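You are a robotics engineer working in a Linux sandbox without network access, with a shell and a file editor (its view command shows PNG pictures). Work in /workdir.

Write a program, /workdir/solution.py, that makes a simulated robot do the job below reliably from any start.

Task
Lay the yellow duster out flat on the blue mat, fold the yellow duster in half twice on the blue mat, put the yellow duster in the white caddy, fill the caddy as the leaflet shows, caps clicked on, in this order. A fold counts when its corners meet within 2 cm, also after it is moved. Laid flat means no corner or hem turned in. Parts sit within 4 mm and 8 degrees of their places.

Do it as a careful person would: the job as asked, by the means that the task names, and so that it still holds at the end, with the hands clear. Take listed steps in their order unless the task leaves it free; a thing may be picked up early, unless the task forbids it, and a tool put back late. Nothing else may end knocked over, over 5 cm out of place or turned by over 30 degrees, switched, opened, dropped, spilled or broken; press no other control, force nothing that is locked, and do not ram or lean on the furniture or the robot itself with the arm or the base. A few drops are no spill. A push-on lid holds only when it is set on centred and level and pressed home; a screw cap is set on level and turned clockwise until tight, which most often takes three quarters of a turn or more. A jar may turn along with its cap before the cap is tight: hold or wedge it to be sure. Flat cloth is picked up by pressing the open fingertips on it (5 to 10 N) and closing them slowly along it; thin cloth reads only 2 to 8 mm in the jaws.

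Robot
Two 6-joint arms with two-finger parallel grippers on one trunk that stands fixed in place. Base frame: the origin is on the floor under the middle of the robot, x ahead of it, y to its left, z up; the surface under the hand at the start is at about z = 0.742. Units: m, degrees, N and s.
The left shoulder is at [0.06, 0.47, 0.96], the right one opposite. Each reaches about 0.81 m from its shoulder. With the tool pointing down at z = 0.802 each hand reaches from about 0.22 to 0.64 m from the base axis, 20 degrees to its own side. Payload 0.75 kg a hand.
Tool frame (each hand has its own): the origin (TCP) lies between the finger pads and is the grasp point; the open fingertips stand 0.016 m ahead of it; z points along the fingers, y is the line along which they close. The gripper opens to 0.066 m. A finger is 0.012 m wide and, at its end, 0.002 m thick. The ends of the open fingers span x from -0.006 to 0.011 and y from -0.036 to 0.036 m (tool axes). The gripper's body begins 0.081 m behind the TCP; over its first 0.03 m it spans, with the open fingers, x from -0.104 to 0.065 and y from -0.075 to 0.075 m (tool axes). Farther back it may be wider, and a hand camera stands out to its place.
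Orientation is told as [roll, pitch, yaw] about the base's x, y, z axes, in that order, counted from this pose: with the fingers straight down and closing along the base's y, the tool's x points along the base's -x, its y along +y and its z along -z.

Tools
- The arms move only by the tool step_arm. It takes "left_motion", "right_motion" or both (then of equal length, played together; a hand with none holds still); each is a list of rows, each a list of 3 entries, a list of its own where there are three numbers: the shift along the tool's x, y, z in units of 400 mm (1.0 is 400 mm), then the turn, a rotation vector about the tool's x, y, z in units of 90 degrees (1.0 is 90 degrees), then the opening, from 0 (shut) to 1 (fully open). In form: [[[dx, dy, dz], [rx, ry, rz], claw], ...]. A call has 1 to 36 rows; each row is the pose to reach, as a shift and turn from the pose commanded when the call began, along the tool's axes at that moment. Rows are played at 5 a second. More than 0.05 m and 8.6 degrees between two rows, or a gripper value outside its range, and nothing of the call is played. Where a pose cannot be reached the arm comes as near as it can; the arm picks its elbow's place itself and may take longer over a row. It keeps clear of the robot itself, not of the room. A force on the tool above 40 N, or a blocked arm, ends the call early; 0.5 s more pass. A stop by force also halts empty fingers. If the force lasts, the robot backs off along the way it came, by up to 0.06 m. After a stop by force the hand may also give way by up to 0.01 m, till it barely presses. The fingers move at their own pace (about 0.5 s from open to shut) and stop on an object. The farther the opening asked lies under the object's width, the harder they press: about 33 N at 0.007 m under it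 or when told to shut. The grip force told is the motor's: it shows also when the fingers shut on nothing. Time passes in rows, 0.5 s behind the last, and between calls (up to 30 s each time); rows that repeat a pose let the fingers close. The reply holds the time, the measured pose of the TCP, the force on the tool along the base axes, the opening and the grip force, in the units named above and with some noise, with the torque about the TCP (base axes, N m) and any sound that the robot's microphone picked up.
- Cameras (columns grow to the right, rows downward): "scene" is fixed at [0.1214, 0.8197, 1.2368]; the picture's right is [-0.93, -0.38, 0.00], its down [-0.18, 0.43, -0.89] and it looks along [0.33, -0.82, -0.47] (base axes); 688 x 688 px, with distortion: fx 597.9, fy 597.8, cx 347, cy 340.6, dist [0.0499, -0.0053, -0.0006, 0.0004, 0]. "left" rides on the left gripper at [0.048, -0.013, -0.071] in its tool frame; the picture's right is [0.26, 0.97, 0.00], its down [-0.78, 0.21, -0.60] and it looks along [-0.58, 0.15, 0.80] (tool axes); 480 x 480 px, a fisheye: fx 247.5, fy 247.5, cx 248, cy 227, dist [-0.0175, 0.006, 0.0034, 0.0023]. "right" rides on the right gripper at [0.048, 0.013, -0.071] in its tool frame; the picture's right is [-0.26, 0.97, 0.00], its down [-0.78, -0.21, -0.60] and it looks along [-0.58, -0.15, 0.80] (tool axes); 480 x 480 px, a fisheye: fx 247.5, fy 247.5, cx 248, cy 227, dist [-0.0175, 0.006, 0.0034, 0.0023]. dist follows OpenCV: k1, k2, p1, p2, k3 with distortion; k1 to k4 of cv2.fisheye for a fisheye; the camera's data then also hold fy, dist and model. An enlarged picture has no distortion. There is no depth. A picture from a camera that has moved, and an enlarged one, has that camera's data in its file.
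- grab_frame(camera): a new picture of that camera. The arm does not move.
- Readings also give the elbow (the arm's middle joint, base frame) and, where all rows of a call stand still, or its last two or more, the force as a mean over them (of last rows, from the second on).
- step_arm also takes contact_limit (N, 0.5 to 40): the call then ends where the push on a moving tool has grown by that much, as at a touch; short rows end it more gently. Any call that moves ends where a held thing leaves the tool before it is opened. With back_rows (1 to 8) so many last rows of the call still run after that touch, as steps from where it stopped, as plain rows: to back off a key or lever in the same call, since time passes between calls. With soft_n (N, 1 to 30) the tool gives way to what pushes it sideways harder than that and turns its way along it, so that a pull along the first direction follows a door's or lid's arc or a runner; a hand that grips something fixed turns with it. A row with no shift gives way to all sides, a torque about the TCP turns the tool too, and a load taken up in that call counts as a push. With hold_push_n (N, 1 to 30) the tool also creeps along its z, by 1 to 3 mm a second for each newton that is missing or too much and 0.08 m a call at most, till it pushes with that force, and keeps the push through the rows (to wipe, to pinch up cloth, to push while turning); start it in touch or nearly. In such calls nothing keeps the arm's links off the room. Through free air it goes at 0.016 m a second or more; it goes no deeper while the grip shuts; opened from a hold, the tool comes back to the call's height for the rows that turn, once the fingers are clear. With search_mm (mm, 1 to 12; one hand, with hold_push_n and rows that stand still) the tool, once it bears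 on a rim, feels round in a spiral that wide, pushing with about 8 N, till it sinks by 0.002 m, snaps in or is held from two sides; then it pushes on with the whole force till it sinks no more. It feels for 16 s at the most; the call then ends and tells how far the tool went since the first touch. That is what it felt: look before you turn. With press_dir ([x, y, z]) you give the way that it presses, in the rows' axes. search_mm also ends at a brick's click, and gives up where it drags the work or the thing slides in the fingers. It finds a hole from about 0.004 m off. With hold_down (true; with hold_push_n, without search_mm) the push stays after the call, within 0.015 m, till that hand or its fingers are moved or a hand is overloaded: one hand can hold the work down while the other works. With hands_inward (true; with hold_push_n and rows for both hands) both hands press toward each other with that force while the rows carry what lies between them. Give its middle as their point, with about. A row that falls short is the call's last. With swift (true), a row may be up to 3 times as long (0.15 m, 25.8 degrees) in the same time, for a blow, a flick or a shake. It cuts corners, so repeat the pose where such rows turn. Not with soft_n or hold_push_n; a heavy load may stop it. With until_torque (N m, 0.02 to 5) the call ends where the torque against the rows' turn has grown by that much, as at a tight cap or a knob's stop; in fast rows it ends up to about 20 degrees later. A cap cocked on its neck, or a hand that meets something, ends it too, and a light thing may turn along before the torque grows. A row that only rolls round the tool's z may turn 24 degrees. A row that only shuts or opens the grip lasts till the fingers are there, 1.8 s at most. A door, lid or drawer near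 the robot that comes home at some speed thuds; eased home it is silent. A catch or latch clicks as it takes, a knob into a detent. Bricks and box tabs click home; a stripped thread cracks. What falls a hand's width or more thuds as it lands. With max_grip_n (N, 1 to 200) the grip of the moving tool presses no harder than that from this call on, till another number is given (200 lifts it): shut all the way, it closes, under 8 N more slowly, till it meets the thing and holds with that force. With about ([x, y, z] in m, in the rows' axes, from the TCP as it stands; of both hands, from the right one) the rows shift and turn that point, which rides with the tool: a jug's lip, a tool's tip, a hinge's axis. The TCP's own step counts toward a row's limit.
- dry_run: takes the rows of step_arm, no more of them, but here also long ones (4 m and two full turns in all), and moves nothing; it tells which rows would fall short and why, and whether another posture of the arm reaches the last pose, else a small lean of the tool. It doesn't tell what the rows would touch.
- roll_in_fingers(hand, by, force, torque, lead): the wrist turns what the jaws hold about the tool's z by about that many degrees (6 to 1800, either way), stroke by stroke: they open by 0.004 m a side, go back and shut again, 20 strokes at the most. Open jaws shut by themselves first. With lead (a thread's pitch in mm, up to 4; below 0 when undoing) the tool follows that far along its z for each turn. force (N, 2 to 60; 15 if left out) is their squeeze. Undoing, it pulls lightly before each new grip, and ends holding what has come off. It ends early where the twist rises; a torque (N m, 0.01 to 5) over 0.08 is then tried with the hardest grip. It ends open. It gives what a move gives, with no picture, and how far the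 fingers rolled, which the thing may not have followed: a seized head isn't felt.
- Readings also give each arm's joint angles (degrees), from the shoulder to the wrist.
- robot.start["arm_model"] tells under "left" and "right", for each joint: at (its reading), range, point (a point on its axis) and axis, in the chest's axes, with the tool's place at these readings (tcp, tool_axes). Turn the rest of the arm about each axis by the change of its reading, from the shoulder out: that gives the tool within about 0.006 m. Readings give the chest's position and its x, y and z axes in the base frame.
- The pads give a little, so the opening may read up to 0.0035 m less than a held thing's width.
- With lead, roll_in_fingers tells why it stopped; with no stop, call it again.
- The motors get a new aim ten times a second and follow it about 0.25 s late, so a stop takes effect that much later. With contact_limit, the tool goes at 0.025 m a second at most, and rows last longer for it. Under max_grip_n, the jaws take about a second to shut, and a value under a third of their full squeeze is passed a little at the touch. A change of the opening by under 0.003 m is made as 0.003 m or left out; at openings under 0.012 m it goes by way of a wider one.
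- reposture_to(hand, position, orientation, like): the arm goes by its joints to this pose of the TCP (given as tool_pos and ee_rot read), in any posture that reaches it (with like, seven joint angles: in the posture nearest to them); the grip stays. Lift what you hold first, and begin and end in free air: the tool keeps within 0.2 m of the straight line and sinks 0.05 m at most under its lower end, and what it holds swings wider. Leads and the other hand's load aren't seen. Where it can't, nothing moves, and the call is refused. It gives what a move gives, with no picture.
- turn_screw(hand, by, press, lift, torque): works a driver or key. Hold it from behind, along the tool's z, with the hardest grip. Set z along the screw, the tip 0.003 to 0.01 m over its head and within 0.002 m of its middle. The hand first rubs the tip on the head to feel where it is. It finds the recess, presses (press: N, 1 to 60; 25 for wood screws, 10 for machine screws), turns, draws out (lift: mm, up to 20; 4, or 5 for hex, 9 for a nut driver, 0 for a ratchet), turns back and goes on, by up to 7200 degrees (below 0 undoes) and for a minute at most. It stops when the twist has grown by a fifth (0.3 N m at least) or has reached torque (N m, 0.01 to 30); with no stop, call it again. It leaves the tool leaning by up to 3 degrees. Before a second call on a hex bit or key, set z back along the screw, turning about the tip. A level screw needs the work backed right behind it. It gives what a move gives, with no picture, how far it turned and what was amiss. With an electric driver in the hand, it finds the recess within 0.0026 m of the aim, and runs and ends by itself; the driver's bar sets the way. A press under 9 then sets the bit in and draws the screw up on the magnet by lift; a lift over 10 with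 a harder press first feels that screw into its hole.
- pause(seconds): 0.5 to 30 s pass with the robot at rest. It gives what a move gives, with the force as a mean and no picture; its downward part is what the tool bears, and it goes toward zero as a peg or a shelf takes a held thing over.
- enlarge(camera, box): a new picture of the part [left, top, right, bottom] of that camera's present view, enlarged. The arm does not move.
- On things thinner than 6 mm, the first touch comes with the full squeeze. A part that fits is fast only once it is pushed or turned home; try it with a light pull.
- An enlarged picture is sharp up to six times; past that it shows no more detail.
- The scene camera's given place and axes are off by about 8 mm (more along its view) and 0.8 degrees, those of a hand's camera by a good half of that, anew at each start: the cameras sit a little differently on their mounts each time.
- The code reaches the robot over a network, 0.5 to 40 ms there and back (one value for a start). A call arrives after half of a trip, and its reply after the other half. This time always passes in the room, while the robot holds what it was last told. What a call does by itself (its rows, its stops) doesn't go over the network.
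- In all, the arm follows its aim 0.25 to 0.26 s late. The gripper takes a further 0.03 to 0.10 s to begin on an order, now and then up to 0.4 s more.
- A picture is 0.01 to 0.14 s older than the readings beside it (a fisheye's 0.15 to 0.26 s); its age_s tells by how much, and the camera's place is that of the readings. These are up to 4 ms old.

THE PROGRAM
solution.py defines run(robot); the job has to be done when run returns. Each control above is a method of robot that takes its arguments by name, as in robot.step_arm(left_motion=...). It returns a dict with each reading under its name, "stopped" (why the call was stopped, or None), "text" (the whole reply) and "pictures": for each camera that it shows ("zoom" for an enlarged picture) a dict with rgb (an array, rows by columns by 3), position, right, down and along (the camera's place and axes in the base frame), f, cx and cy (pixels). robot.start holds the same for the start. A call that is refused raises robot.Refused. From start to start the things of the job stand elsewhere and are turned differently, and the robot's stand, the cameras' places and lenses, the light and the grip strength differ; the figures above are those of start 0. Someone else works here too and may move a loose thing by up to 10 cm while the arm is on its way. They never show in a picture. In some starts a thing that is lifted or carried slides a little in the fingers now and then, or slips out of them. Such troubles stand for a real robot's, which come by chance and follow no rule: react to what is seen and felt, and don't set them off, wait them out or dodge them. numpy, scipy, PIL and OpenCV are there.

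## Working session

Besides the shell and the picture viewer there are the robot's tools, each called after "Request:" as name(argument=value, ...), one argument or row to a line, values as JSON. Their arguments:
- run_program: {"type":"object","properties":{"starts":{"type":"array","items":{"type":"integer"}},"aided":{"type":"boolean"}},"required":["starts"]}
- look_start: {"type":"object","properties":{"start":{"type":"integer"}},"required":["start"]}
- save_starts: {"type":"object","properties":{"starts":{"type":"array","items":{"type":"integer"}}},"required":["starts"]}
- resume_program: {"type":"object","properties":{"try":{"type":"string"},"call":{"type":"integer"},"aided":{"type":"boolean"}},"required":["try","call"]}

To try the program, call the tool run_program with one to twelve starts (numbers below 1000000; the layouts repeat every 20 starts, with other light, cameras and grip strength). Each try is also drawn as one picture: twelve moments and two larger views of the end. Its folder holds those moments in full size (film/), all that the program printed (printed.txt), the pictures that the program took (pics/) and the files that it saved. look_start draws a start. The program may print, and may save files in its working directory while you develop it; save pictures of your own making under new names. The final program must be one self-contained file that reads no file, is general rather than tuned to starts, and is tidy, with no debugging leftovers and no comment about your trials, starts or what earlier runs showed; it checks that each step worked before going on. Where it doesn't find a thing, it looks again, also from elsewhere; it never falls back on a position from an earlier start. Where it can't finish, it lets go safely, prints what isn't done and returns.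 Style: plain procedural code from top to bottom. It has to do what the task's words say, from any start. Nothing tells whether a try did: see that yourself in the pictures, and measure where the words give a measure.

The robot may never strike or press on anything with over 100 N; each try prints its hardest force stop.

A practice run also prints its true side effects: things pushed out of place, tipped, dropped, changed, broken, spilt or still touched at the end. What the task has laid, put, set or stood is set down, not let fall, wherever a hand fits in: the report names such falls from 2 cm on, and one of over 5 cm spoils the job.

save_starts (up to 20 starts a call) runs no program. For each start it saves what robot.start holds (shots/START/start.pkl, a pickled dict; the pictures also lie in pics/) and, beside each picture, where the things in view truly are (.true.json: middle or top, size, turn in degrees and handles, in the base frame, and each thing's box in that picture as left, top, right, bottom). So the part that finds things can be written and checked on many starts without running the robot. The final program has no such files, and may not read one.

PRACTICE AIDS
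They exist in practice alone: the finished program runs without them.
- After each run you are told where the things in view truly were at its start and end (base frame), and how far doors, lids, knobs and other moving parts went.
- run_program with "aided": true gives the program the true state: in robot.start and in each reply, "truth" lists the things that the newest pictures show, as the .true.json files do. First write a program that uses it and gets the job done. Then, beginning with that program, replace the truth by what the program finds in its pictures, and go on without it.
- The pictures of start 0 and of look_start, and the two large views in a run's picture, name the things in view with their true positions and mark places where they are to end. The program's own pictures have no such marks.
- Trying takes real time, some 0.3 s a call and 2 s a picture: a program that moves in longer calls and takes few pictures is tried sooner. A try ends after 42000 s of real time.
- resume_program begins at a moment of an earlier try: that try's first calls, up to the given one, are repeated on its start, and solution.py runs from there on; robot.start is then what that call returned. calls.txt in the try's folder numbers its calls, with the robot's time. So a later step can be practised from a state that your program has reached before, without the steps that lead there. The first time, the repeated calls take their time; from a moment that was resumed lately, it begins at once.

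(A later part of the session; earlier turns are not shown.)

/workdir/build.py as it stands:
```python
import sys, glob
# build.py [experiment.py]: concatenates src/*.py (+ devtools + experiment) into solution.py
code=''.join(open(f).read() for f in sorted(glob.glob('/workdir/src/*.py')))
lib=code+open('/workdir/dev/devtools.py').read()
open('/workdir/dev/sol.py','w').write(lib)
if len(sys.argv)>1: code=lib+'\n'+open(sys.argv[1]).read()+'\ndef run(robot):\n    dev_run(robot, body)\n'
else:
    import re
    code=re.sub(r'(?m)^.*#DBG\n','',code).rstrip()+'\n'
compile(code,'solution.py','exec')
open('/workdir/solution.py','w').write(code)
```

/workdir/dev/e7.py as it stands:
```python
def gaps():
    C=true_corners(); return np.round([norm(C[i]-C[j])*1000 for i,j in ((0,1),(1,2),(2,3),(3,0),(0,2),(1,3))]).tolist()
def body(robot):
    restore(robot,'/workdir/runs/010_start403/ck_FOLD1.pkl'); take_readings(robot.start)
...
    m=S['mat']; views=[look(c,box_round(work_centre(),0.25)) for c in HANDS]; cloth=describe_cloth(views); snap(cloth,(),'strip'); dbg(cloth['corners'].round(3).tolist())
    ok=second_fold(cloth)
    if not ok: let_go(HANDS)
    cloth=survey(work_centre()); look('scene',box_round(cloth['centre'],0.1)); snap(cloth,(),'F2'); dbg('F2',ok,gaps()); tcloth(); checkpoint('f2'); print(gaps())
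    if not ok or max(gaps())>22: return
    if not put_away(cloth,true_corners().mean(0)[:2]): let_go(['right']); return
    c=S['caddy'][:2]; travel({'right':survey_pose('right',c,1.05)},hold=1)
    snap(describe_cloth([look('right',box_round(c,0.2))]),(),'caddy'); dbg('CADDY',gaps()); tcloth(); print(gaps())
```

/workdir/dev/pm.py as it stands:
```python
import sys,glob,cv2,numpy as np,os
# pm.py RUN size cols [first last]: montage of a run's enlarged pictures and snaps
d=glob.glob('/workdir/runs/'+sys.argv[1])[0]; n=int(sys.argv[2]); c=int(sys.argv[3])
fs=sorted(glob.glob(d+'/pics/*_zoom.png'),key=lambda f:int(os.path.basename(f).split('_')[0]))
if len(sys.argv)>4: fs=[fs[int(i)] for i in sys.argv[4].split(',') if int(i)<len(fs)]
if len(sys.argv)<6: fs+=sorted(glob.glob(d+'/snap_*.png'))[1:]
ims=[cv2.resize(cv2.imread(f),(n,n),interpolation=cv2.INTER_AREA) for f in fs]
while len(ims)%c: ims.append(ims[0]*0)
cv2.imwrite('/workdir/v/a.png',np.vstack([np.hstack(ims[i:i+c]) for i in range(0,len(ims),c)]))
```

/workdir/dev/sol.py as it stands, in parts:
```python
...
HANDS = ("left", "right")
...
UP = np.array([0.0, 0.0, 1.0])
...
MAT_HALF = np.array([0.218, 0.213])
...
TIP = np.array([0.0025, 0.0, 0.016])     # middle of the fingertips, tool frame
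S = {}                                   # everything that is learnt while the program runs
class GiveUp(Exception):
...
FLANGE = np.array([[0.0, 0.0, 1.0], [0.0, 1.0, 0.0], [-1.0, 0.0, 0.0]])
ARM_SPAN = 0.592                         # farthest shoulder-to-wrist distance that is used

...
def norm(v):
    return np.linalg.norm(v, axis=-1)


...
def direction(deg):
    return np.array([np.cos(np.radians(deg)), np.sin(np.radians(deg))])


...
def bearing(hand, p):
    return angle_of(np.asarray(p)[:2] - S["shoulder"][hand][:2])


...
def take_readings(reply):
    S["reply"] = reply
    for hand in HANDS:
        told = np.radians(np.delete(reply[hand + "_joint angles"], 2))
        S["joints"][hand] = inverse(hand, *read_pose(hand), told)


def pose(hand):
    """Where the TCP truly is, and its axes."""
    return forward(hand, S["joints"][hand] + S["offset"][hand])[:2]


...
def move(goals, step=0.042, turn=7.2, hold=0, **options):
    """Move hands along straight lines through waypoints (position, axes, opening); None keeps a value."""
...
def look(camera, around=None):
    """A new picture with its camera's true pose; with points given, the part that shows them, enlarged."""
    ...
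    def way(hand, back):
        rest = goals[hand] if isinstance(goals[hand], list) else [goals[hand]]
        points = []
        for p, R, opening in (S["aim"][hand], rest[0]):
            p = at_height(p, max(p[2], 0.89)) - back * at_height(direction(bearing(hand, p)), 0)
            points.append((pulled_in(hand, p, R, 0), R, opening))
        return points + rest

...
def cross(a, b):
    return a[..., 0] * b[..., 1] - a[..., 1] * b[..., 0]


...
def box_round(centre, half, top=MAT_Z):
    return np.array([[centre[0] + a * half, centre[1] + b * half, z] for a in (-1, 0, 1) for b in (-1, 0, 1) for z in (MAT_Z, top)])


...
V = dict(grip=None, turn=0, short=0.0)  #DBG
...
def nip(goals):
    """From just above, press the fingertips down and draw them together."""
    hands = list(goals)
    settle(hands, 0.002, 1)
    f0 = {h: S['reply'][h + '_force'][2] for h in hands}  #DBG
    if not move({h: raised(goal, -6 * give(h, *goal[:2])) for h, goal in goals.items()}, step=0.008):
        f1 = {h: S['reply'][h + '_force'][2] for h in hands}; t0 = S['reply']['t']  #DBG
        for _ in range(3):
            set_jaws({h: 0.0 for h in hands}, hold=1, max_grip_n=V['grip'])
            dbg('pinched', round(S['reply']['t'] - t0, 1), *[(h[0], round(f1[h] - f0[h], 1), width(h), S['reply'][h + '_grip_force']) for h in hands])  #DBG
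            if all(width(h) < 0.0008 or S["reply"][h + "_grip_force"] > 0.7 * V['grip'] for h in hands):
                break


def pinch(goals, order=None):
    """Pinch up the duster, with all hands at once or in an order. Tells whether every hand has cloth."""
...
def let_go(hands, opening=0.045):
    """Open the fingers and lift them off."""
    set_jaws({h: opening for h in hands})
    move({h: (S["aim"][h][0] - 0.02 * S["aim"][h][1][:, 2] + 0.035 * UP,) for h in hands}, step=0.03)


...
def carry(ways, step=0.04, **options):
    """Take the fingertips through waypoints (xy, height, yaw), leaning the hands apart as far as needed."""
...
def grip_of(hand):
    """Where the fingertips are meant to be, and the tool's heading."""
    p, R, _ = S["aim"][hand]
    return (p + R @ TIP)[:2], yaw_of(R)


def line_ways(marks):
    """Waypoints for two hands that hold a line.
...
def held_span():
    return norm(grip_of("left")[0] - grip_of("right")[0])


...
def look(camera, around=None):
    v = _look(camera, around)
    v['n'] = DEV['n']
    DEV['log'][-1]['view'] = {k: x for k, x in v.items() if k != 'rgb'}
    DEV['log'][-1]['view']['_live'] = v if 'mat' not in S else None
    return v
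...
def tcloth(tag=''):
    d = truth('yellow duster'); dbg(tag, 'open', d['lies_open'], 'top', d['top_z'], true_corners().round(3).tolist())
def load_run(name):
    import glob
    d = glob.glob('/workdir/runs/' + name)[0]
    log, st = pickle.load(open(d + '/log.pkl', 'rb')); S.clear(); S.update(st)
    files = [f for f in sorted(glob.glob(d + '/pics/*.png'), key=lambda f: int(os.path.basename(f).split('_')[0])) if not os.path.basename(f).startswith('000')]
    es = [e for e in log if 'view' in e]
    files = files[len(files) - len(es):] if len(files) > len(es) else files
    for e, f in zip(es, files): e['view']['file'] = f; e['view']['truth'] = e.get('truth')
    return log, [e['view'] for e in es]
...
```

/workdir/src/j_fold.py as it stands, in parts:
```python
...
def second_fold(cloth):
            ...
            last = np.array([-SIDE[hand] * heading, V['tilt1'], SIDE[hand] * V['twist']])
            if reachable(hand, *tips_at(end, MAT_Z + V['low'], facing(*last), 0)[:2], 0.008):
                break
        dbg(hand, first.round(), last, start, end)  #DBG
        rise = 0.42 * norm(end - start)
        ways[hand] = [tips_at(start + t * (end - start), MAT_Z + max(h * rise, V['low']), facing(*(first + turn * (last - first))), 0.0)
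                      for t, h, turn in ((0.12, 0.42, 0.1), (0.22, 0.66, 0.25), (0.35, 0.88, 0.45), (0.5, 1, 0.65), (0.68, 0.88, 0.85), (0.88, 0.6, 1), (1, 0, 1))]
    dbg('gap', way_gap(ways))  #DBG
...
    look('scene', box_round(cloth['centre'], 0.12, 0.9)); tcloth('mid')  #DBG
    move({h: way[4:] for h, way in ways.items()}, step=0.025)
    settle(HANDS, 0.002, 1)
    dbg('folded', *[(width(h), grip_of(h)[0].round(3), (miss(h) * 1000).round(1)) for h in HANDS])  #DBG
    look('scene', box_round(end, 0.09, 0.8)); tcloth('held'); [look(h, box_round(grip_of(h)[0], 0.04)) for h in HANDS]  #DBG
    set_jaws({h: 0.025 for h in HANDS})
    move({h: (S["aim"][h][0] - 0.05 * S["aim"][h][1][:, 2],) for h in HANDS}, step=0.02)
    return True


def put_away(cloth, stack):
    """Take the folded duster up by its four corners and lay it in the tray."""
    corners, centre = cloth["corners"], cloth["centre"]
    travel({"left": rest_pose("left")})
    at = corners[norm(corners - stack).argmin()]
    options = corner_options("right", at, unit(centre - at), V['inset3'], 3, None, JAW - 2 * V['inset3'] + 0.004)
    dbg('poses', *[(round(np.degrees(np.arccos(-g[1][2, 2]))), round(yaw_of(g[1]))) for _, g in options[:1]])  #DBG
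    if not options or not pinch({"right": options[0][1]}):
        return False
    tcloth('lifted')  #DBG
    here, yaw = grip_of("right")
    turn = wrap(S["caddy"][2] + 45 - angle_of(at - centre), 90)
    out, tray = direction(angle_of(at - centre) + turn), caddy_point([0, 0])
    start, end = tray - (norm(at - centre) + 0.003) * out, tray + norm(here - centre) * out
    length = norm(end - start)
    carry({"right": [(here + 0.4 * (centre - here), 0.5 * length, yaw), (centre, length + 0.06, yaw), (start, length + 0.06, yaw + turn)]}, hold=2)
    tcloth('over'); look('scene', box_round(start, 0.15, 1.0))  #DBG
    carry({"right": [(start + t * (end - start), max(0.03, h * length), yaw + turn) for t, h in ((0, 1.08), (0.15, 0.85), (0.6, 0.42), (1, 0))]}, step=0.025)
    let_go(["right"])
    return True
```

View /workdir/v/a.png

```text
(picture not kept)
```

```bash
cd /workdir
python3 - <<'E'
import re
s=open('dev/e7.py').read()
s=re.sub(r"V.update\(.*\)","V.update(grip=18,inset2=0.029,wider2=0.012,tilt0=30,tilt1=46,h1=75,twist=170,short=0.025,slack2=0.004,low=0.035,inset3=0.025)",s)
open('dev/e7.py','w').write(s)
s=open('src/j_fold.py').read()
s=s.replace("""    move({h: way[:4] for h, way in ways.items()}, step=0.03)
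""","""    move({h: way[:1] for h, way in ways.items()}, step=0.03, hold=1); [look(h) for h in HANDS]; tcloth('up')  #DBG
    move({h: way[1:4] for h, way in ways.items()}, step=0.03)
""")
open('src/j_fold.py','w').write(s)
E
python3 build.py dev/e7.py
```

```text
(no output)
```

Request:
resume_program(
  try="010_start403",
  call=129,
  aided=true,
)

```text
start 403: the program ran to its end; ended at 222 s after 24 calls; force stops 0; side effects: none; picture: runs/023_start403/film.png
truly, at the start (base frame, m): yellow duster middle [0.422, 0.28, 0.762], its own corners [[0.469, 0.311, 0.741], [0.525, 0.252, 0.741], [0.406, 0.3, 0.795], [0.402, 0.372, 0.741]], 20% lying open; blue mat top [0.566, -0.04, 0.742], turned -90.0 degrees; white caddy top [0.519, -0.375, 0.745], turned -90.0 degrees; screen mist bottle middle [0.756, 0.314, 0.79], turned -126.0 degrees; swab tube middle [0.642, 0.286, 0.781], turned -137.0 degrees; lens brush middle [0.555, 0.211, 0.783], turned -132.0 degrees; air blower middle [0.572, 0.415, 0.797], turned -18.0 degrees; bottle cap middle [0.634, 0.339, 0.755], turned -23.0 degrees; tube cap middle [0.559, 0.297, 0.747], turned -67.0 degrees
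truly, at the end (base frame, m): yellow duster middle [0.594, -0.049, 0.75], its own corners [[0.653, 0.027, 0.743], [0.65, -0.004, 0.783], [0.684, 0.006, 0.743], [0.652, 0.031, 0.746]], 26% lying open; blue mat top [0.566, -0.04, 0.742], turned -90.0 degrees; white caddy top [0.519, -0.375, 0.745], turned -90.0 degrees; screen mist bottle middle [0.756, 0.314, 0.79], turned -126.0 degrees; swab tube middle [0.642, 0.286, 0.781], turned -137.0 degrees; lens brush middle [0.595, 0.234, 0.75], turned -65.0 degrees; air blower middle [0.572, 0.415, 0.797], turned -18.0 degrees; bottle cap middle [0.634, 0.339, 0.755], turned -23.0 degrees; tube cap middle [0.559, 0.297, 0.747], turned -66.0 degrees
[51.0, 53.0, 41.0, 5.0, 37.0, 51.0]
```

```bash
cd /workdir && cat runs/023_start403/dbg.txt; python3 dev/pm.py '023_*' 450 3 3,4,5,6,10
```

```text
[131 194s] [[0.357, -0.124], [0.667, -0.131], [0.673, 0.026], [0.348, 0.028]]
[131 194s] poses [-44.  30.   0.] [46. 27.  0.]
[135 203s] pinched 4.1 ('l', 7.5, 0.0028, 17.3) ('r', 12.4, 0.0077, 19.2)
[136 204s] lifted ('l', 0.0028, 18.3) ('r', 0.0077, 19.4)
[136 204s] lifted open 0.44 top 0.797 [[0.647, 0.026, 0.743], [0.364, 0.007, 0.766], [0.363, 0.008, 0.795], [0.646, 0.03, 0.749]]
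[136 204s] left [-44.  30.   0.] [-50  46 170] [0.3693 0.008 ] [0.6271 0.0045]
[136 204s] right [46. 27.  0.] [  75   46 -170] [ 0.3772 -0.1036] [ 0.6223 -0.1068]
[136 204s] gap 0.030225301130463407
[139 206s] up open 0.41 top 0.812 [[0.646, 0.026, 0.743], [0.393, 0.006, 0.784], [0.394, 0.012, 0.812], [0.645, 0.029, 0.749]]
[141 210s] mid open 0.3 top 0.874 [[0.646, 0.026, 0.743], [0.489, -0.006, 0.855], [0.484, 0.02, 0.87], [0.645, 0.029, 0.749]]
[143 213s] folded (0.0028, array([0.627, 0.004]), array([6.3, 7.1, 1.4])) (0.0032, array([ 0.622, -0.107]), array([ 1.8, -5.7, -2.9]))
[144 213s] held open 0.23 top 0.808 [[0.646, 0.026, 0.743], [0.621, -0.002, 0.778], [0.606, 0.02, 0.783], [0.645, 0.029, 0.749]]
[153 222s] F2 True [51.0, 53.0, 41.0, 5.0, 37.0, 51.0]
[153 222s]  open 0.26 top 0.783 [[0.646, 0.026, 0.743], [0.643, -0.005, 0.783], [0.677, 0.005, 0.743], [0.645, 0.03, 0.746]]
[153 222s] CHECKPOINT f2 153
[153 222s] wall 219
```

View /workdir/v/a.png

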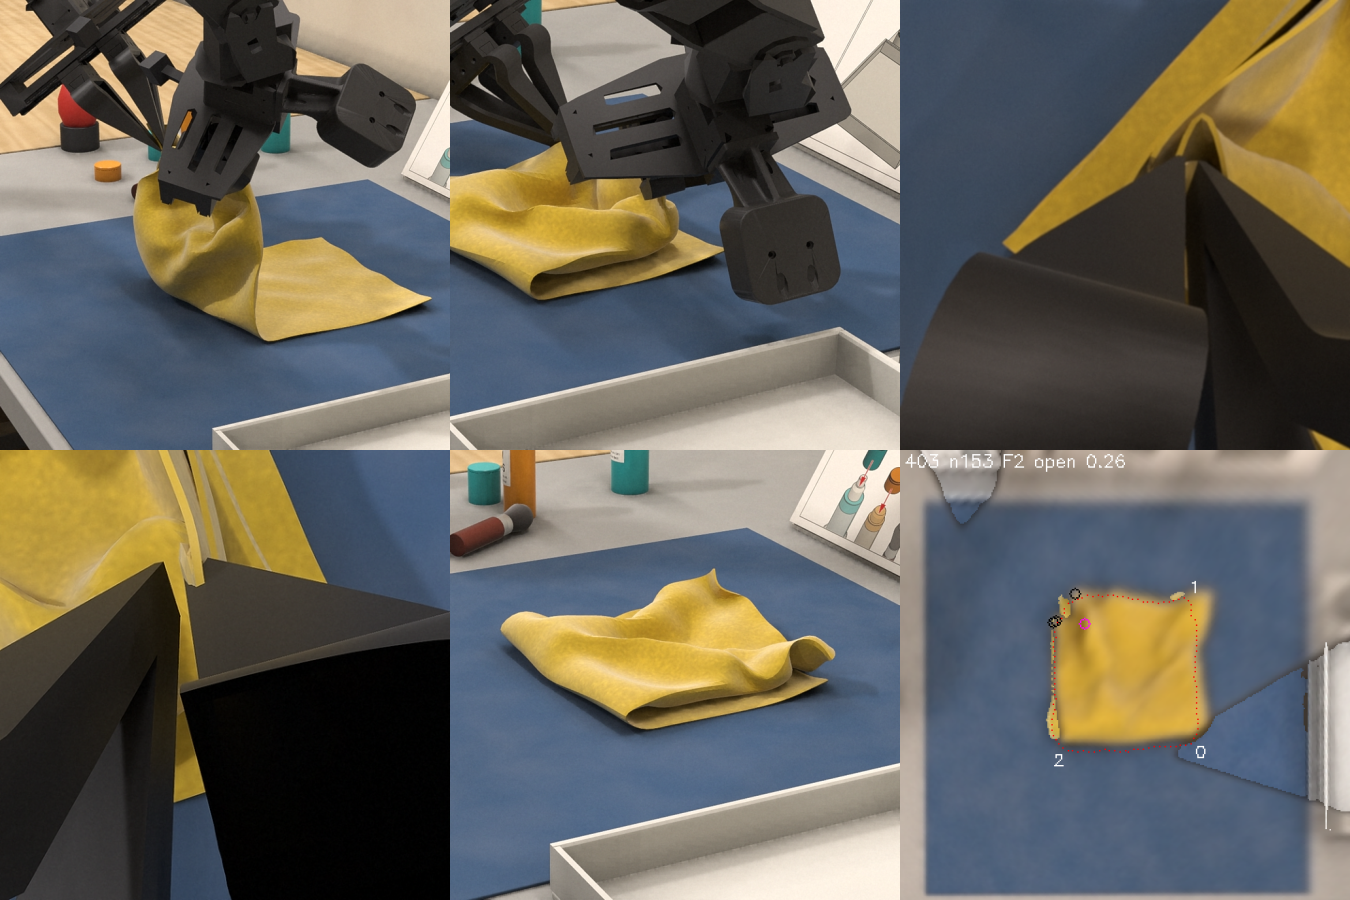

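```bash
cd /workdir && cp src/j_fold.py dev/old_twist.txt; grep -h -E "pinched|hang|F2|open|laid" runs/014_start403/dbg.txt runs/016_start403/dbg.txt | cut -c1-190; python3 dev/pm.py '014_*' 400 4 3,4,5,6,7,8,9
```

```text
[135 203s] pinched 3.4 ('r', 6.0, 0.0028, 17.6)
[140 208s] tent open 0.45 top 0.817 [[0.656, 0.012, 0.743], [0.347, 0.003, 0.744], [0.356, 0.008, 0.746], [0.661, 0.007, 0.746]]
[143 210s] tent open 0.36 top 0.857 [[0.654, 0.003, 0.743], [0.355, -0.015, 0.744], [0.362, -0.008, 0.745], [0.657, -0.001, 0.744]]
[146 216s] pinched 4.0 ('l', 4.6, 0.0038, 16.9)
[149 217s] both open 0.33 top 0.858 [[0.645, 0.005, 0.743], [0.369, -0.01, 0.744], [0.389, 0.008, 0.743], [0.628, 0.01, 0.746]]
[151 220s] hang open 0.09 top 0.948 [[0.533, 0.014, 0.78], [0.531, 0.014, 0.78], [0.567, 0.04, 0.807], [0.547, 0.012, 0.803]]
[152 223s] laid 0.0 (0.0038, [-1.3, 0.6, 2.3]) (0.0028, [0.1, 0.6, 1.2])
[159 228s] F2 True [30.0, 33.0, 31.0, 20.0, 42.0, 21.0]
[159 228s]  open 0.27 top 0.772 [[0.505, 0.032, 0.743], [0.478, 0.022, 0.753], [0.469, 0.053, 0.748], [0.493, 0.036, 0.758]]
[133 197s]  open 0.5 top 0.763 [[0.659, 0.025, 0.743], [0.343, 0.019, 0.745], [0.351, 0.03, 0.744], [0.669, 0.025, 0.748]]
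[138 203s]  open 0.51 top 0.763 [[0.659, 0.024, 0.743], [0.343, 0.019, 0.744], [0.357, 0.033, 0.743], [0.668, 0.025, 0.748]]
[142 211s] pinched 3.1 ('l', 5.5, 0.0024, 17.5) ('r', 5.0, 0.0024, 17.5)
[144 212s] both open 0.48 top 0.782 [[0.657, 0.021, 0.743], [0.348, 0.012, 0.744], [0.374, 0.027, 0.744], [0.648, 0.024, 0.748]]
[146 215s] hang open 0.12 top 0.936 [[0.587, -0.021, 0.743], [0.488, -0.089, 0.743], [0.543, 0.033, 0.783], [0.585, 0.031, 0.79]]
[147 218s] laid 0.0 (0.0024, [0.6, 1.4, 1.9]) (0.0024, [-0.3, 1.5, 1.2])
[154 223s] F2 True [89.0, 117.0, 6.0, 54.0, 59.0, 116.0]
[154 223s]  open 0.29 top 0.771 [[0.54, -0.018, 0.743], [0.488, -0.09, 0.743], [0.501, 0.026, 0.747], [0.507, 0.024, 0.748]]
```

View /workdir/v/a.png

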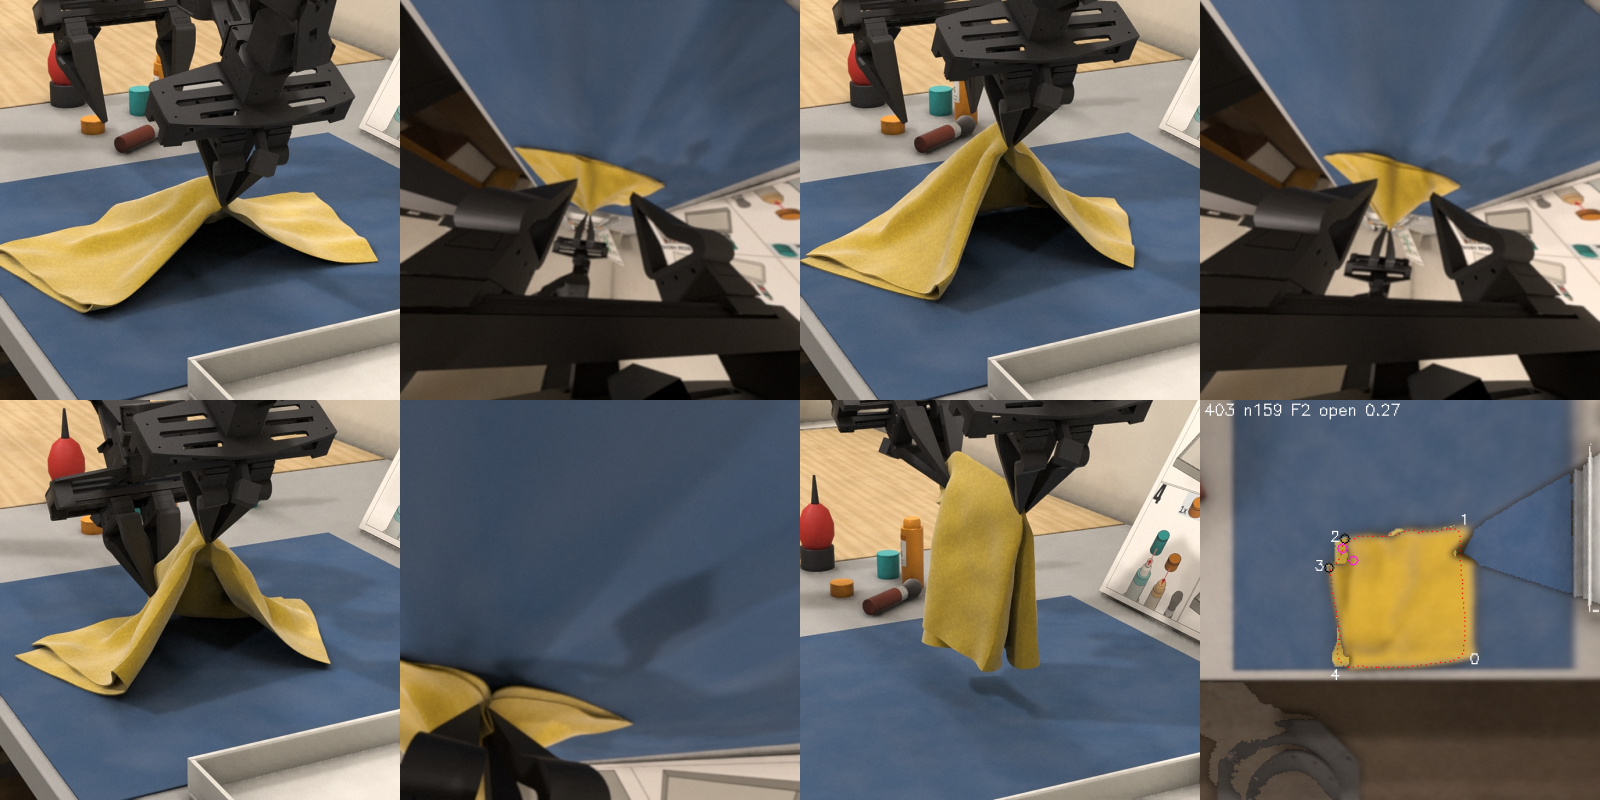

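```bash
cd /workdir && python3 - <<'E'
s=open('dev/old_pushback.txt').read()
t=open('dev/old_shovel.txt').read()
a=s.index("    if not pinch(found[1]):\n        return False\n    look(loose")
b=s.index("def put_away")
s=s[:a]+'''    if not pinch(found[1], V['order'] and [closed, loose][::V['order']]):
        return False
    move({h: (S['aim'][h][0] + 0.025 * UP,) for h in HANDS}, step=0.02, hold=1); look(loose, box_round(middles[loose], 0.06)); tcloth('both')  #DBG
    span = held_span() - V['slack2']
    middle = (grip_of("left")[0] + grip_of("right")[0]) / 2
    end = np.array([max(S["mat"][0] - MAT_HALF[0] + 0.028, 0.32), cloth["centre"][1]])
    start = end + [V['drag'], 0]
    carry(line_ways([(middle, 0.11, 90, span, 0), ((middle + start) / 2, 0.17, 90, span, 0), (start, 0.17, 90, span, 0)]), step=0.025, hold=2)
    look('scene', box_round(start, 0.12, 0.95)); tcloth('hang')  #DBG
    carry(line_ways([(start + t * (end - start), h, 90, span, 0) for t, h in ((0.08, 0.145), (0.35, 0.10), (0.6, 0.055), (0.8, 0.03), (1, 0.022))]), step=0.025, hold=1)
    look('scene', box_round(end + [0.07, 0], 0.12, 0.85)); tcloth('down')  #DBG
    let_go(HANDS)
    return True


'''+s[b:]
open('src/j_fold.py','w').write(s)
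import re
s=open('dev/e7.py').read()
s=re.sub(r"V.update\(.*\)","V.update(grip=18,c_in=0.012,c_open=0.034,back=0.042,m_in=0.015,m_open=0.04,slack2=0.003,inset3=0.025,drag=0.24,order=0)",s)
open('dev/e7.py','w').write(s)
E
python3 build.py dev/e7.py; sed -n 44,70p src/j_fold.py
```

```text
    seen = sample(cloth_mask(view).astype(np.float32), project(view, np.c_[line, np.full(len(line), MAT_Z + 0.001)])[None])[0]
    return line[np.argmax(seen > 0.5)]


def second_fold(cloth):
    """Lift the strip by its middle, so that it falls in half, and lay it down toward the robot."""
    near, far = by_nearness(cloth["corners"])
    closed, loose = S["ridge"], OTHER[S["ridge"]]
    middles = {h: (near[h] + far[h]) / 2 for h in HANDS}
    out = unit(middles[loose] - middles[closed])
    goal = pinch_options(loose, middles[loose] - 0.02 * out, angle_of(out), V['m_open'], 20)[0][1]
    hover = raised((goal[0] - at_height(0.01 * out, 0), *goal[1:]), 0.05)
    travel({loose: hover}, hold=1)
    edge = hem_at(loose, middles[loose], out); dbg('edge', edge, middles[loose]); tcloth()
    if V['back']:
        move({loose: raised(goal, 0.012)}, step=0.02); settle([loose], 0.002, 1)
        down = raised(goal, -2 * give(loose, *goal[:2]))
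        move({loose: down}, step=0.008)
        move({loose: (down[0] - at_height(V['back'] * out, 0),)}, step=0.005); dbg('dragged', miss(loose))
        move({loose: [(S['aim'][loose][0] + 0.02 * UP,), hover]}, step=0.02, hold=1)
        edge = hem_at(loose, middles[loose], out); dbg('edge', edge); tcloth()
    found = pair_poses({closed: pinch_options(closed, middles[closed] + V['c_in'] * out, angle_of(out), V['c_open'], 20),
                        loose: [o for o in pinch_options(loose, edge - V['m_in'] * out, angle_of(out), V['m_open'], 20) if -o[1][1][2, 2] < 0.92]})
    dbg('poses', *[(round(np.degrees(np.arccos(-g[1][2, 2]))), round(yaw_of(g[1]))) for g in found[1].values()])  #DBG
    if not pinch(found[1], V['order'] and [closed, loose][::V['order']]):
        return False
    move({h: (S['aim'][h][0] + 0.025 * UP,) for h in HANDS}, step=0.02, hold=1); look(loose, box_round(middles[loose], 0.06)); tcloth('both')  #DBG
```

Request:
resume_program(
  try="010_start403",
  call=129,
  aided=true,
)

```text
start 403: the program ran to its end; ended at 224 s after 24 calls; force stops 0; side effects: none; picture: runs/024_start403/film.png
truly, at the start (base frame, m): yellow duster middle [0.422, 0.28, 0.762], its own corners [[0.469, 0.311, 0.741], [0.525, 0.252, 0.741], [0.406, 0.3, 0.795], [0.402, 0.372, 0.741]], 20% lying open; blue mat top [0.566, -0.04, 0.742], turned -90.0 degrees; white caddy top [0.519, -0.375, 0.745], turned -90.0 degrees; screen mist bottle middle [0.756, 0.314, 0.79], turned -126.0 degrees; swab tube middle [0.642, 0.286, 0.781], turned -137.0 degrees; lens brush middle [0.555, 0.211, 0.783], turned -132.0 degrees; air blower middle [0.572, 0.415, 0.797], turned -18.0 degrees; bottle cap middle [0.634, 0.339, 0.755], turned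 -23.0 degrees; tube cap middle [0.559, 0.297, 0.747], turned -67.0 degrees
truly, at the end (base frame, m): yellow duster middle [0.516, -0.049, 0.745], its own corners [[0.666, 0.025, 0.743], [0.351, 0.017, 0.744], [0.365, 0.024, 0.745], [0.67, 0.023, 0.749]], 48% lying open; blue mat top [0.566, -0.04, 0.742], turned -90.0 degrees; white caddy top [0.519, -0.375, 0.745], turned -90.0 degrees; screen mist bottle middle [0.756, 0.314, 0.79], turned -126.0 degrees; swab tube middle [0.642, 0.286, 0.781], turned -137.0 degrees; lens brush middle [0.595, 0.234, 0.75], turned -65.0 degrees; air blower middle [0.572, 0.415, 0.797], turned -18.0 degrees; bottle cap middle [0.634, 0.339, 0.755], turned -23.0 degrees; tube cap middle [0.559, 0.297, 0.747], turned -66.0 degrees
[315.0, 16.0, 305.0, 7.0, 301.0, 319.0]
```

```bash
cd /workdir && cat runs/024_start403/dbg.txt; python3 dev/pm.py '024_*' 450 3 4,5,6,7,11
```

```text
[131 194s] [[0.357, -0.124], [0.667, -0.131], [0.673, 0.026], [0.348, 0.028]]
[133 197s] edge [0.5108 0.0335] [0.5108 0.027 ]
[133 197s]  open 0.5 top 0.763 [[0.659, 0.025, 0.743], [0.343, 0.019, 0.745], [0.351, 0.03, 0.744], [0.669, 0.025, 0.748]]
[136 202s] dragged [-0.0023 -0.0184 -0.0049]
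[138 204s] edge [0.5108 0.028 ]
[138 204s]  open 0.5 top 0.763 [[0.659, 0.024, 0.743], [0.343, 0.019, 0.744], [0.361, 0.034, 0.743], [0.663, 0.024, 0.757]]
[138 204s] poses (27, -90) (27, 90)
[142 213s] pinched 3.3 ('l', 10.6, 0.0, 25.4) ('r', 5.5, 0.0088, 16.2)
[146 219s] pinched 3.1 ('l', 11.9, 0.0, 20.7)
[146 219s] lifted ('l', 0.0, 20.7) ('r', 0.0088, 15.9)
[153 224s] F2 False [315.0, 16.0, 305.0, 7.0, 301.0, 319.0]
[153 224s]  open 0.48 top 0.763 [[0.659, 0.024, 0.743], [0.344, 0.015, 0.744], [0.358, 0.022, 0.745], [0.663, 0.022, 0.749]]
[153 224s] CHECKPOINT f2 153
[153 224s] wall 178
```

View /workdir/v/a.png

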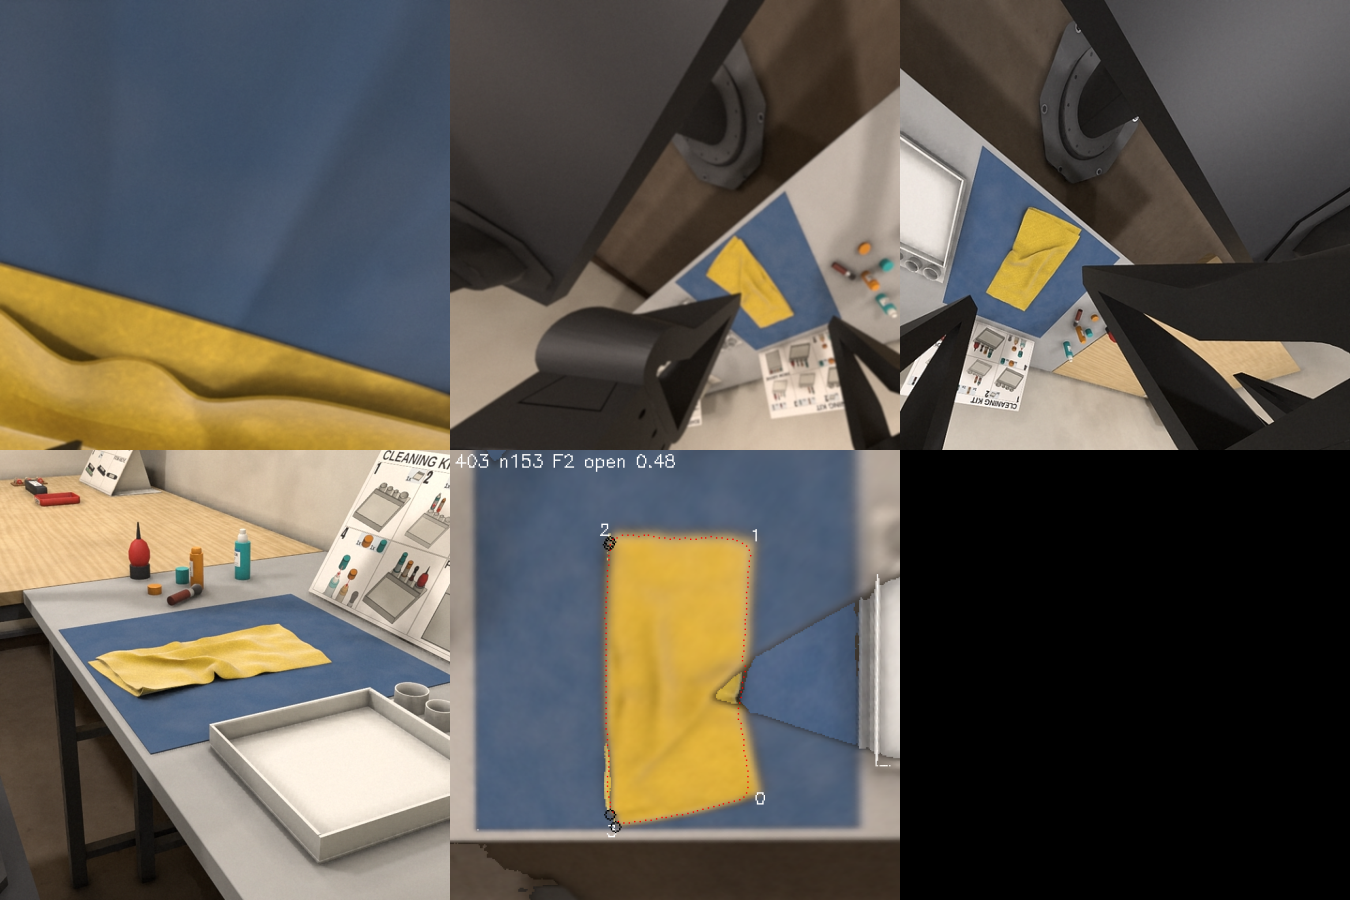

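```bash
cd /workdir && cat > dev/an10.py <<'E'
import sys; sys.path.insert(0,'/workdir/dev')
from sol import *
log,vs=load_run(sys.argv[1]); h=sys.argv[2]
for e in log:
    if h+'_tool_pos' in e and h in e['aim']:
        take_readings(e); p,R=pose(h); a=e['aim'][h]
        print(e['n'],round(e['t'],1),e['call'],'tips',((p+R@TIP)*1000).round(1),'aim',((a[0]+a[1]@TIP)*1000).round(1),'w',e[h+'_grip_width'],e[h+'_grip_force'],'F',e[h+'_force'],'roll',np.degrees(R[2,1]).round(1),'tilt',np.degrees(np.arccos(-R[2,2])).round(1))
E
python3 dev/an10.py '024_*' left | sed -n 1,16p; python3 dev/an10.py '017_*' left | sed -n 6,11p
```

```text
132 197.1 step_arm tips [511.5  -2.4 792. ] aim [511.   -3.  793.5] w 0.0406 0.1 F [-2.8, 2.6, 1.8] roll -0.1 tilt 27.3
134 198.2 step_arm tips [511.9   7.9 756.2] aim [510.9   7.  755.5] w 0.0406 0.2 F [1.8, -1.3, 2.5] roll 0.2 tilt 27.6
135 199.8 step_arm tips [515.8   5.8 746.3] aim [510.9   7.  740.6] w 0.0399 0.7 F [0.5, -1.4, 2.5] roll 1.0 tilt 28.0
136 201.8 step_arm tips [513.7 -16.6 745.5] aim [511.2 -35.  740.6] w 0.0395 0.0 F [-9.2, 8.4, 3.0] roll 0.5 tilt 27.6
137 203.5 step_arm tips [511.8  13.2 788.1] aim [511.   -3.  793.5] w 0.0395 0.0 F [10.6, -8.6, -2.8] roll 0.1 tilt 27.2
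139 206.9 step_arm tips [512.6  27.7 754.8] aim [510.9  13.  754.5] w 0.0395 0.2 F [-0.7, 0.3, 2.6] roll 0.1 tilt 27.1
140 207.6 step_arm tips [509.4  30.4 742.9] aim [510.9  13.  754.5] w 0.0392 0.2 F [-5.7, 8.5, 9.4] roll -0.8 tilt 25.9
141 209.4 step_arm tips [514.2  27.3 742.6] aim [510.9  13.  734.9] w 0.0409 4.1 F [-3.4, 9.5, 20.0] roll -0.3 tilt 27.1
142 212.7 step_arm tips [512.1  22.7 742.5] aim [510.9  13.  734.9] w 0.0 25.4 F [-11.6, 13.8, 20.3] roll 0.0 tilt 27.3
143 214.1 step_arm tips [507.5  29.2 742.9] aim [510.9  13.  754.5] w 0.0399 0.1 F [0.0, 1.2, 4.6] roll -0.8 tilt 25.9
144 214.8 step_arm tips [508.4  28.  743.1] aim [510.9  13.  754.5] w 0.0395 0.0 F [-9.2, 12.8, 11.5] roll -1.1 tilt 26.0
145 216.2 step_arm tips [513.4  23.9 742.6] aim [510.9  13.  734.9] w 0.0395 5.4 F [-9.2, 13.6, 23.4] roll -0.4 tilt 27.2
146 219.3 step_arm tips [511.3  19.2 742.5] aim [510.9  13.  734.9] w 0.0 20.7 F [-11.8, 14.5, 23.0] roll -0.4 tilt 27.6
147 220.2 step_arm tips [524.5  21.5 743.7] aim [510.9  13.  734.9] w 0.0437 0.1 F [10.1, -1.8, 14.3] roll 1.4 tilt 28.6
148 221.3 step_arm tips [501.1  33.5 767.1] aim [510.8  22.1 787.7] w 0.0448 0.0 F [9.2, -7.1, -3.7] roll -1.7 tilt 25.4
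149 224.3 step_arm tips [ 379.8  153.3 1115.8] aim [ 378.9  138.9 1113.8] w 0.0658 0.1 F [-1.0, 0.8, -3.2] roll 0.2 tilt 8.3
139 206.6 step_arm tips [508.9  20.5 751.9] aim [510.8  19.  754.5] w 0.0395 0.1 F [-8.2, 7.5, 3.4] roll -0.3 tilt 26.5
140 207.7 step_arm tips [512.7  17.6 755.7] aim [510.8  19.  754.5] w 0.0395 0.0 F [-1.8, 1.7, -1.9] roll 0.3 tilt 27.5
141 209.5 step_arm tips [515.8  16.3 744.7] aim [510.8  19.  735. ] w 0.0399 1.6 F [-7.1, 7.2, 7.3] roll 0.8 tilt 28.0
142 212.2 step_arm tips [515.4  14.2 744.2] aim [510.8  19.  735. ] w 0.0 11.0 F [-4.6, 4.3, 5.0] roll 0.8 tilt 28.2
143 213.1 step_arm tips [521.6  18.3 745.2] aim [510.8  19.  735. ] w 0.0451 0.0 F [-6.5, 5.4, 3.8] roll 1.2 tilt 28.4
144 214.2 step_arm tips [511.4  29.4 783.8] aim [510.8  28.1 787.9] w 0.0451 0.0 F [9.9, -7.2, -1.8] roll 0.0 tilt 27.1
```

```bash
cd /workdir && cat > dev/an11.py <<'E'
import sys,glob,os; sys.path.insert(0,'/workdir/dev')
from sol import *
log,vs=load_run('024_*')
for e in log:
    if e['n'] in (136,): print(e['text'][:420].replace('\n',' | '), '...', e['text'][-300:].replace('\n',' | '))
rows=[]
for d in sorted(glob.glob('/workdir/runs/01[0-9]_*')+glob.glob('/workdir/runs/02[0-3]_*')):
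    log,vs=load_run(os.path.basename(d)); es=[e for e in log if 'left_tool_pos' in e]
    for i,e in enumerate(es):
        if e['kw'].get('max_grip_n') and not es[i-1]['kw'].get('max_grip_n'):
            for h in HANDS:
                if h+'_motion' in e['kw']:
                    r=[]
                    for k in (i-2,i-1,i):
                        take_readings(es[k]); p,R=pose(h); a=es[k]['aim'][h]; m=(p+R@TIP-a[0]-a[1]@TIP)*1000; u=direction(bearing(h,p))
                        r+=[m[:2]@u,cross(u,m[:2]),m[2]]
                    rows.append([norm(p[:2]-S['shoulder'][h][:2]),np.degrees(np.arccos(-R[2,2])),es[i-1][h+'_force'][2]-es[i-2][h+'_force'][2]]+r)
rows=np.array(rows); print(len(rows))
for lo,hi in ((0,.45),(.45,.55),(.55,.62),(.62,.8)):
    k=(rows[:,0]>=lo)&(rows[:,0]<hi); print(lo,hi,k.sum(),'\n mean',rows[k].mean(0).round(1),'\n sd  ',rows[k].std(0).round(1))
E
python3 dev/an11.py
```

```text
t: 201.8 | left_tool_pos: [0.5158, -0.013, 0.7606] | left_ee_rot: [4.1, -26.4, -93.0] | left_force: [-9.2, 8.4, 3.0] | left_ft_torque: [0.03, 0.06, -0.11] | left_grip_width: 0.0395 | left_grip_force: 0.0 | left_joint angles: [41.4, 70.3, 0.0, 32.4, 20.8, 58.7, -58.6] | left_elbow: [0.2871, 0.27, 1.005] | left hand out of reach, approached as far as the arm can: row 7 (row 7: joint 2 at its end (1 is at the shoulder); short by 0.006 m  ... h: 0.0655 | right_grip_force: 0.1 | right_joint angles: [46.3, 17.7, 0.0, 51.7, -1.2, 100.8, -0.5] | right_elbow: [0.1622, -0.363, 1.2281] | left joints allow a turn about the tool's z of: [110.0, -230.0] | chest position: [-0.0001, 0.0001, 0.96] | chest axes: [[1.0, 0.0, 0.0], [0.0, 1.0, 0.0], [0.0, 0.0, 1.0]]
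210
0 0.45 24 
 mean [ 0.4 17.5 11.8 -0.4  0.2 -0.9  0.5  0.1  2.4  2.9  0.6  2.5] 
 sd   [0.1 2.2 4.5 1.  0.8 0.9 2.3 0.9 0.9 2.3 5.1 1. ]
0.45 0.55 60 
 mean [ 0.5 20.7 11.8 -0.7  0.1 -1.4  0.9 -0.1  4.8  4.4 -1.   5. ] 
 sd   [0.  4.2 4.2 1.  1.  1.2 1.9 1.2 1.  2.7 4.6 1.1]
0.55 0.62 48 
 mean [ 0.6 20.3  7.3 -0.4 -0.  -1.3  2.5 -0.2  6.5  5.1 -0.5  6.5] 
 sd   [0.  6.3 2.6 1.  1.1 1.7 1.9 1.2 1.2 2.4 3.7 1.2]
0.62 0.8 78 
 mean [ 0.7 31.5  6.5  0.   0.2 -1.2  4.2  0.2  8.6  6.5 -0.5  8.7] 
 sd   [0.  7.6 2.4 1.2 1.1 2.2 1.5 1.1 2.  1.5 4.3 2. ]
```

```bash
cd /workdir && python3 - <<'E'
import sys,glob,os,re,collections; sys.path.insert(0,'/workdir/dev')
from sol import *
c=collections.Counter()
for d in sorted(glob.glob('/workdir/runs/0[012]*')):
    if not os.path.exists(d+'/log.pkl'): continue
    log,st=pickle.load(open(d+'/log.pkl','rb'))
    for e in log:
        for l in e.get('text','').split('\n'):
            if not re.match(r'^(t:|left_|right_|chest|left joints|right joints|truth)',l): c[re.sub(r'[-\d.]+','#',l)[:170]]+=1
for k,v in c.most_common(25): print(v,k)
print([k for k in log[5].keys()])
E
```

```text
Traceback (most recent call last):
  File "<stdin>", line 6, in <module>
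ValueError: too many values to unpack (expected 2)
```

```bash
cd /workdir && python3 - <<'E'
import sys,glob,os,re,collections; sys.path.insert(0,'/workdir/dev')
from sol import *
c=collections.Counter()
for d in sorted(glob.glob('/workdir/runs/009*')+glob.glob('/workdir/runs/0[12]*')):
    if not os.path.exists(d+'/log.pkl'): continue
    log,st=pickle.load(open(d+'/log.pkl','rb'))
    for e in log:
        for l in e.get('text','').split('\n'):
            if not re.match(r'^(t:|left_|right_|chest|left joints|right joints|truth)',l): c[re.sub(r'[-\d.]+','#',l)[:210]]+=1
for k,v in c.most_common(25): print(v,k)
print([k for k in log[5].keys()])
E
```

```text
729 # times; it has an f, cx and cy of its own
363 taken
33 stopped in row # (left hand): the force on the tool changed by as much as was asked; the commanded pose now lies on the row's line, as far along as the tool got
15 stopped in row # (right hand): the held thing left the tool; the commanded pose is now the measured one
14 stopped in row # (right hand): the force on the tool changed by as much as was asked; the commanded pose now lies on the row's line, as far along as the tool got
5 stopped in row # (left hand): the held thing left the tool; the commanded pose is now the measured one
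1 left hand out of reach, approached as far as the arm can: row # (row #: joint # at its end (# is at the shoulder); short by # m and # degrees)
['stopped', 'text', 't', 'left_tool_pos', 'left_ee_rot', 'left_force', 'left_ft_torque', 'left_grip_width', 'left_grip_force', 'left_joint angles', 'left_elbow', 'right_tool_pos', 'right_ee_rot', 'right_force', 'right_ft_torque', 'right_grip_width', 'right_grip_force', 'right_joint angles', 'right_elbow', "left joints allow a turn about the tool's z of", 'chest position', 'chest axes', 'truth', 'n', 'wall', 'call', 'kw', 'aim', 'command']
```

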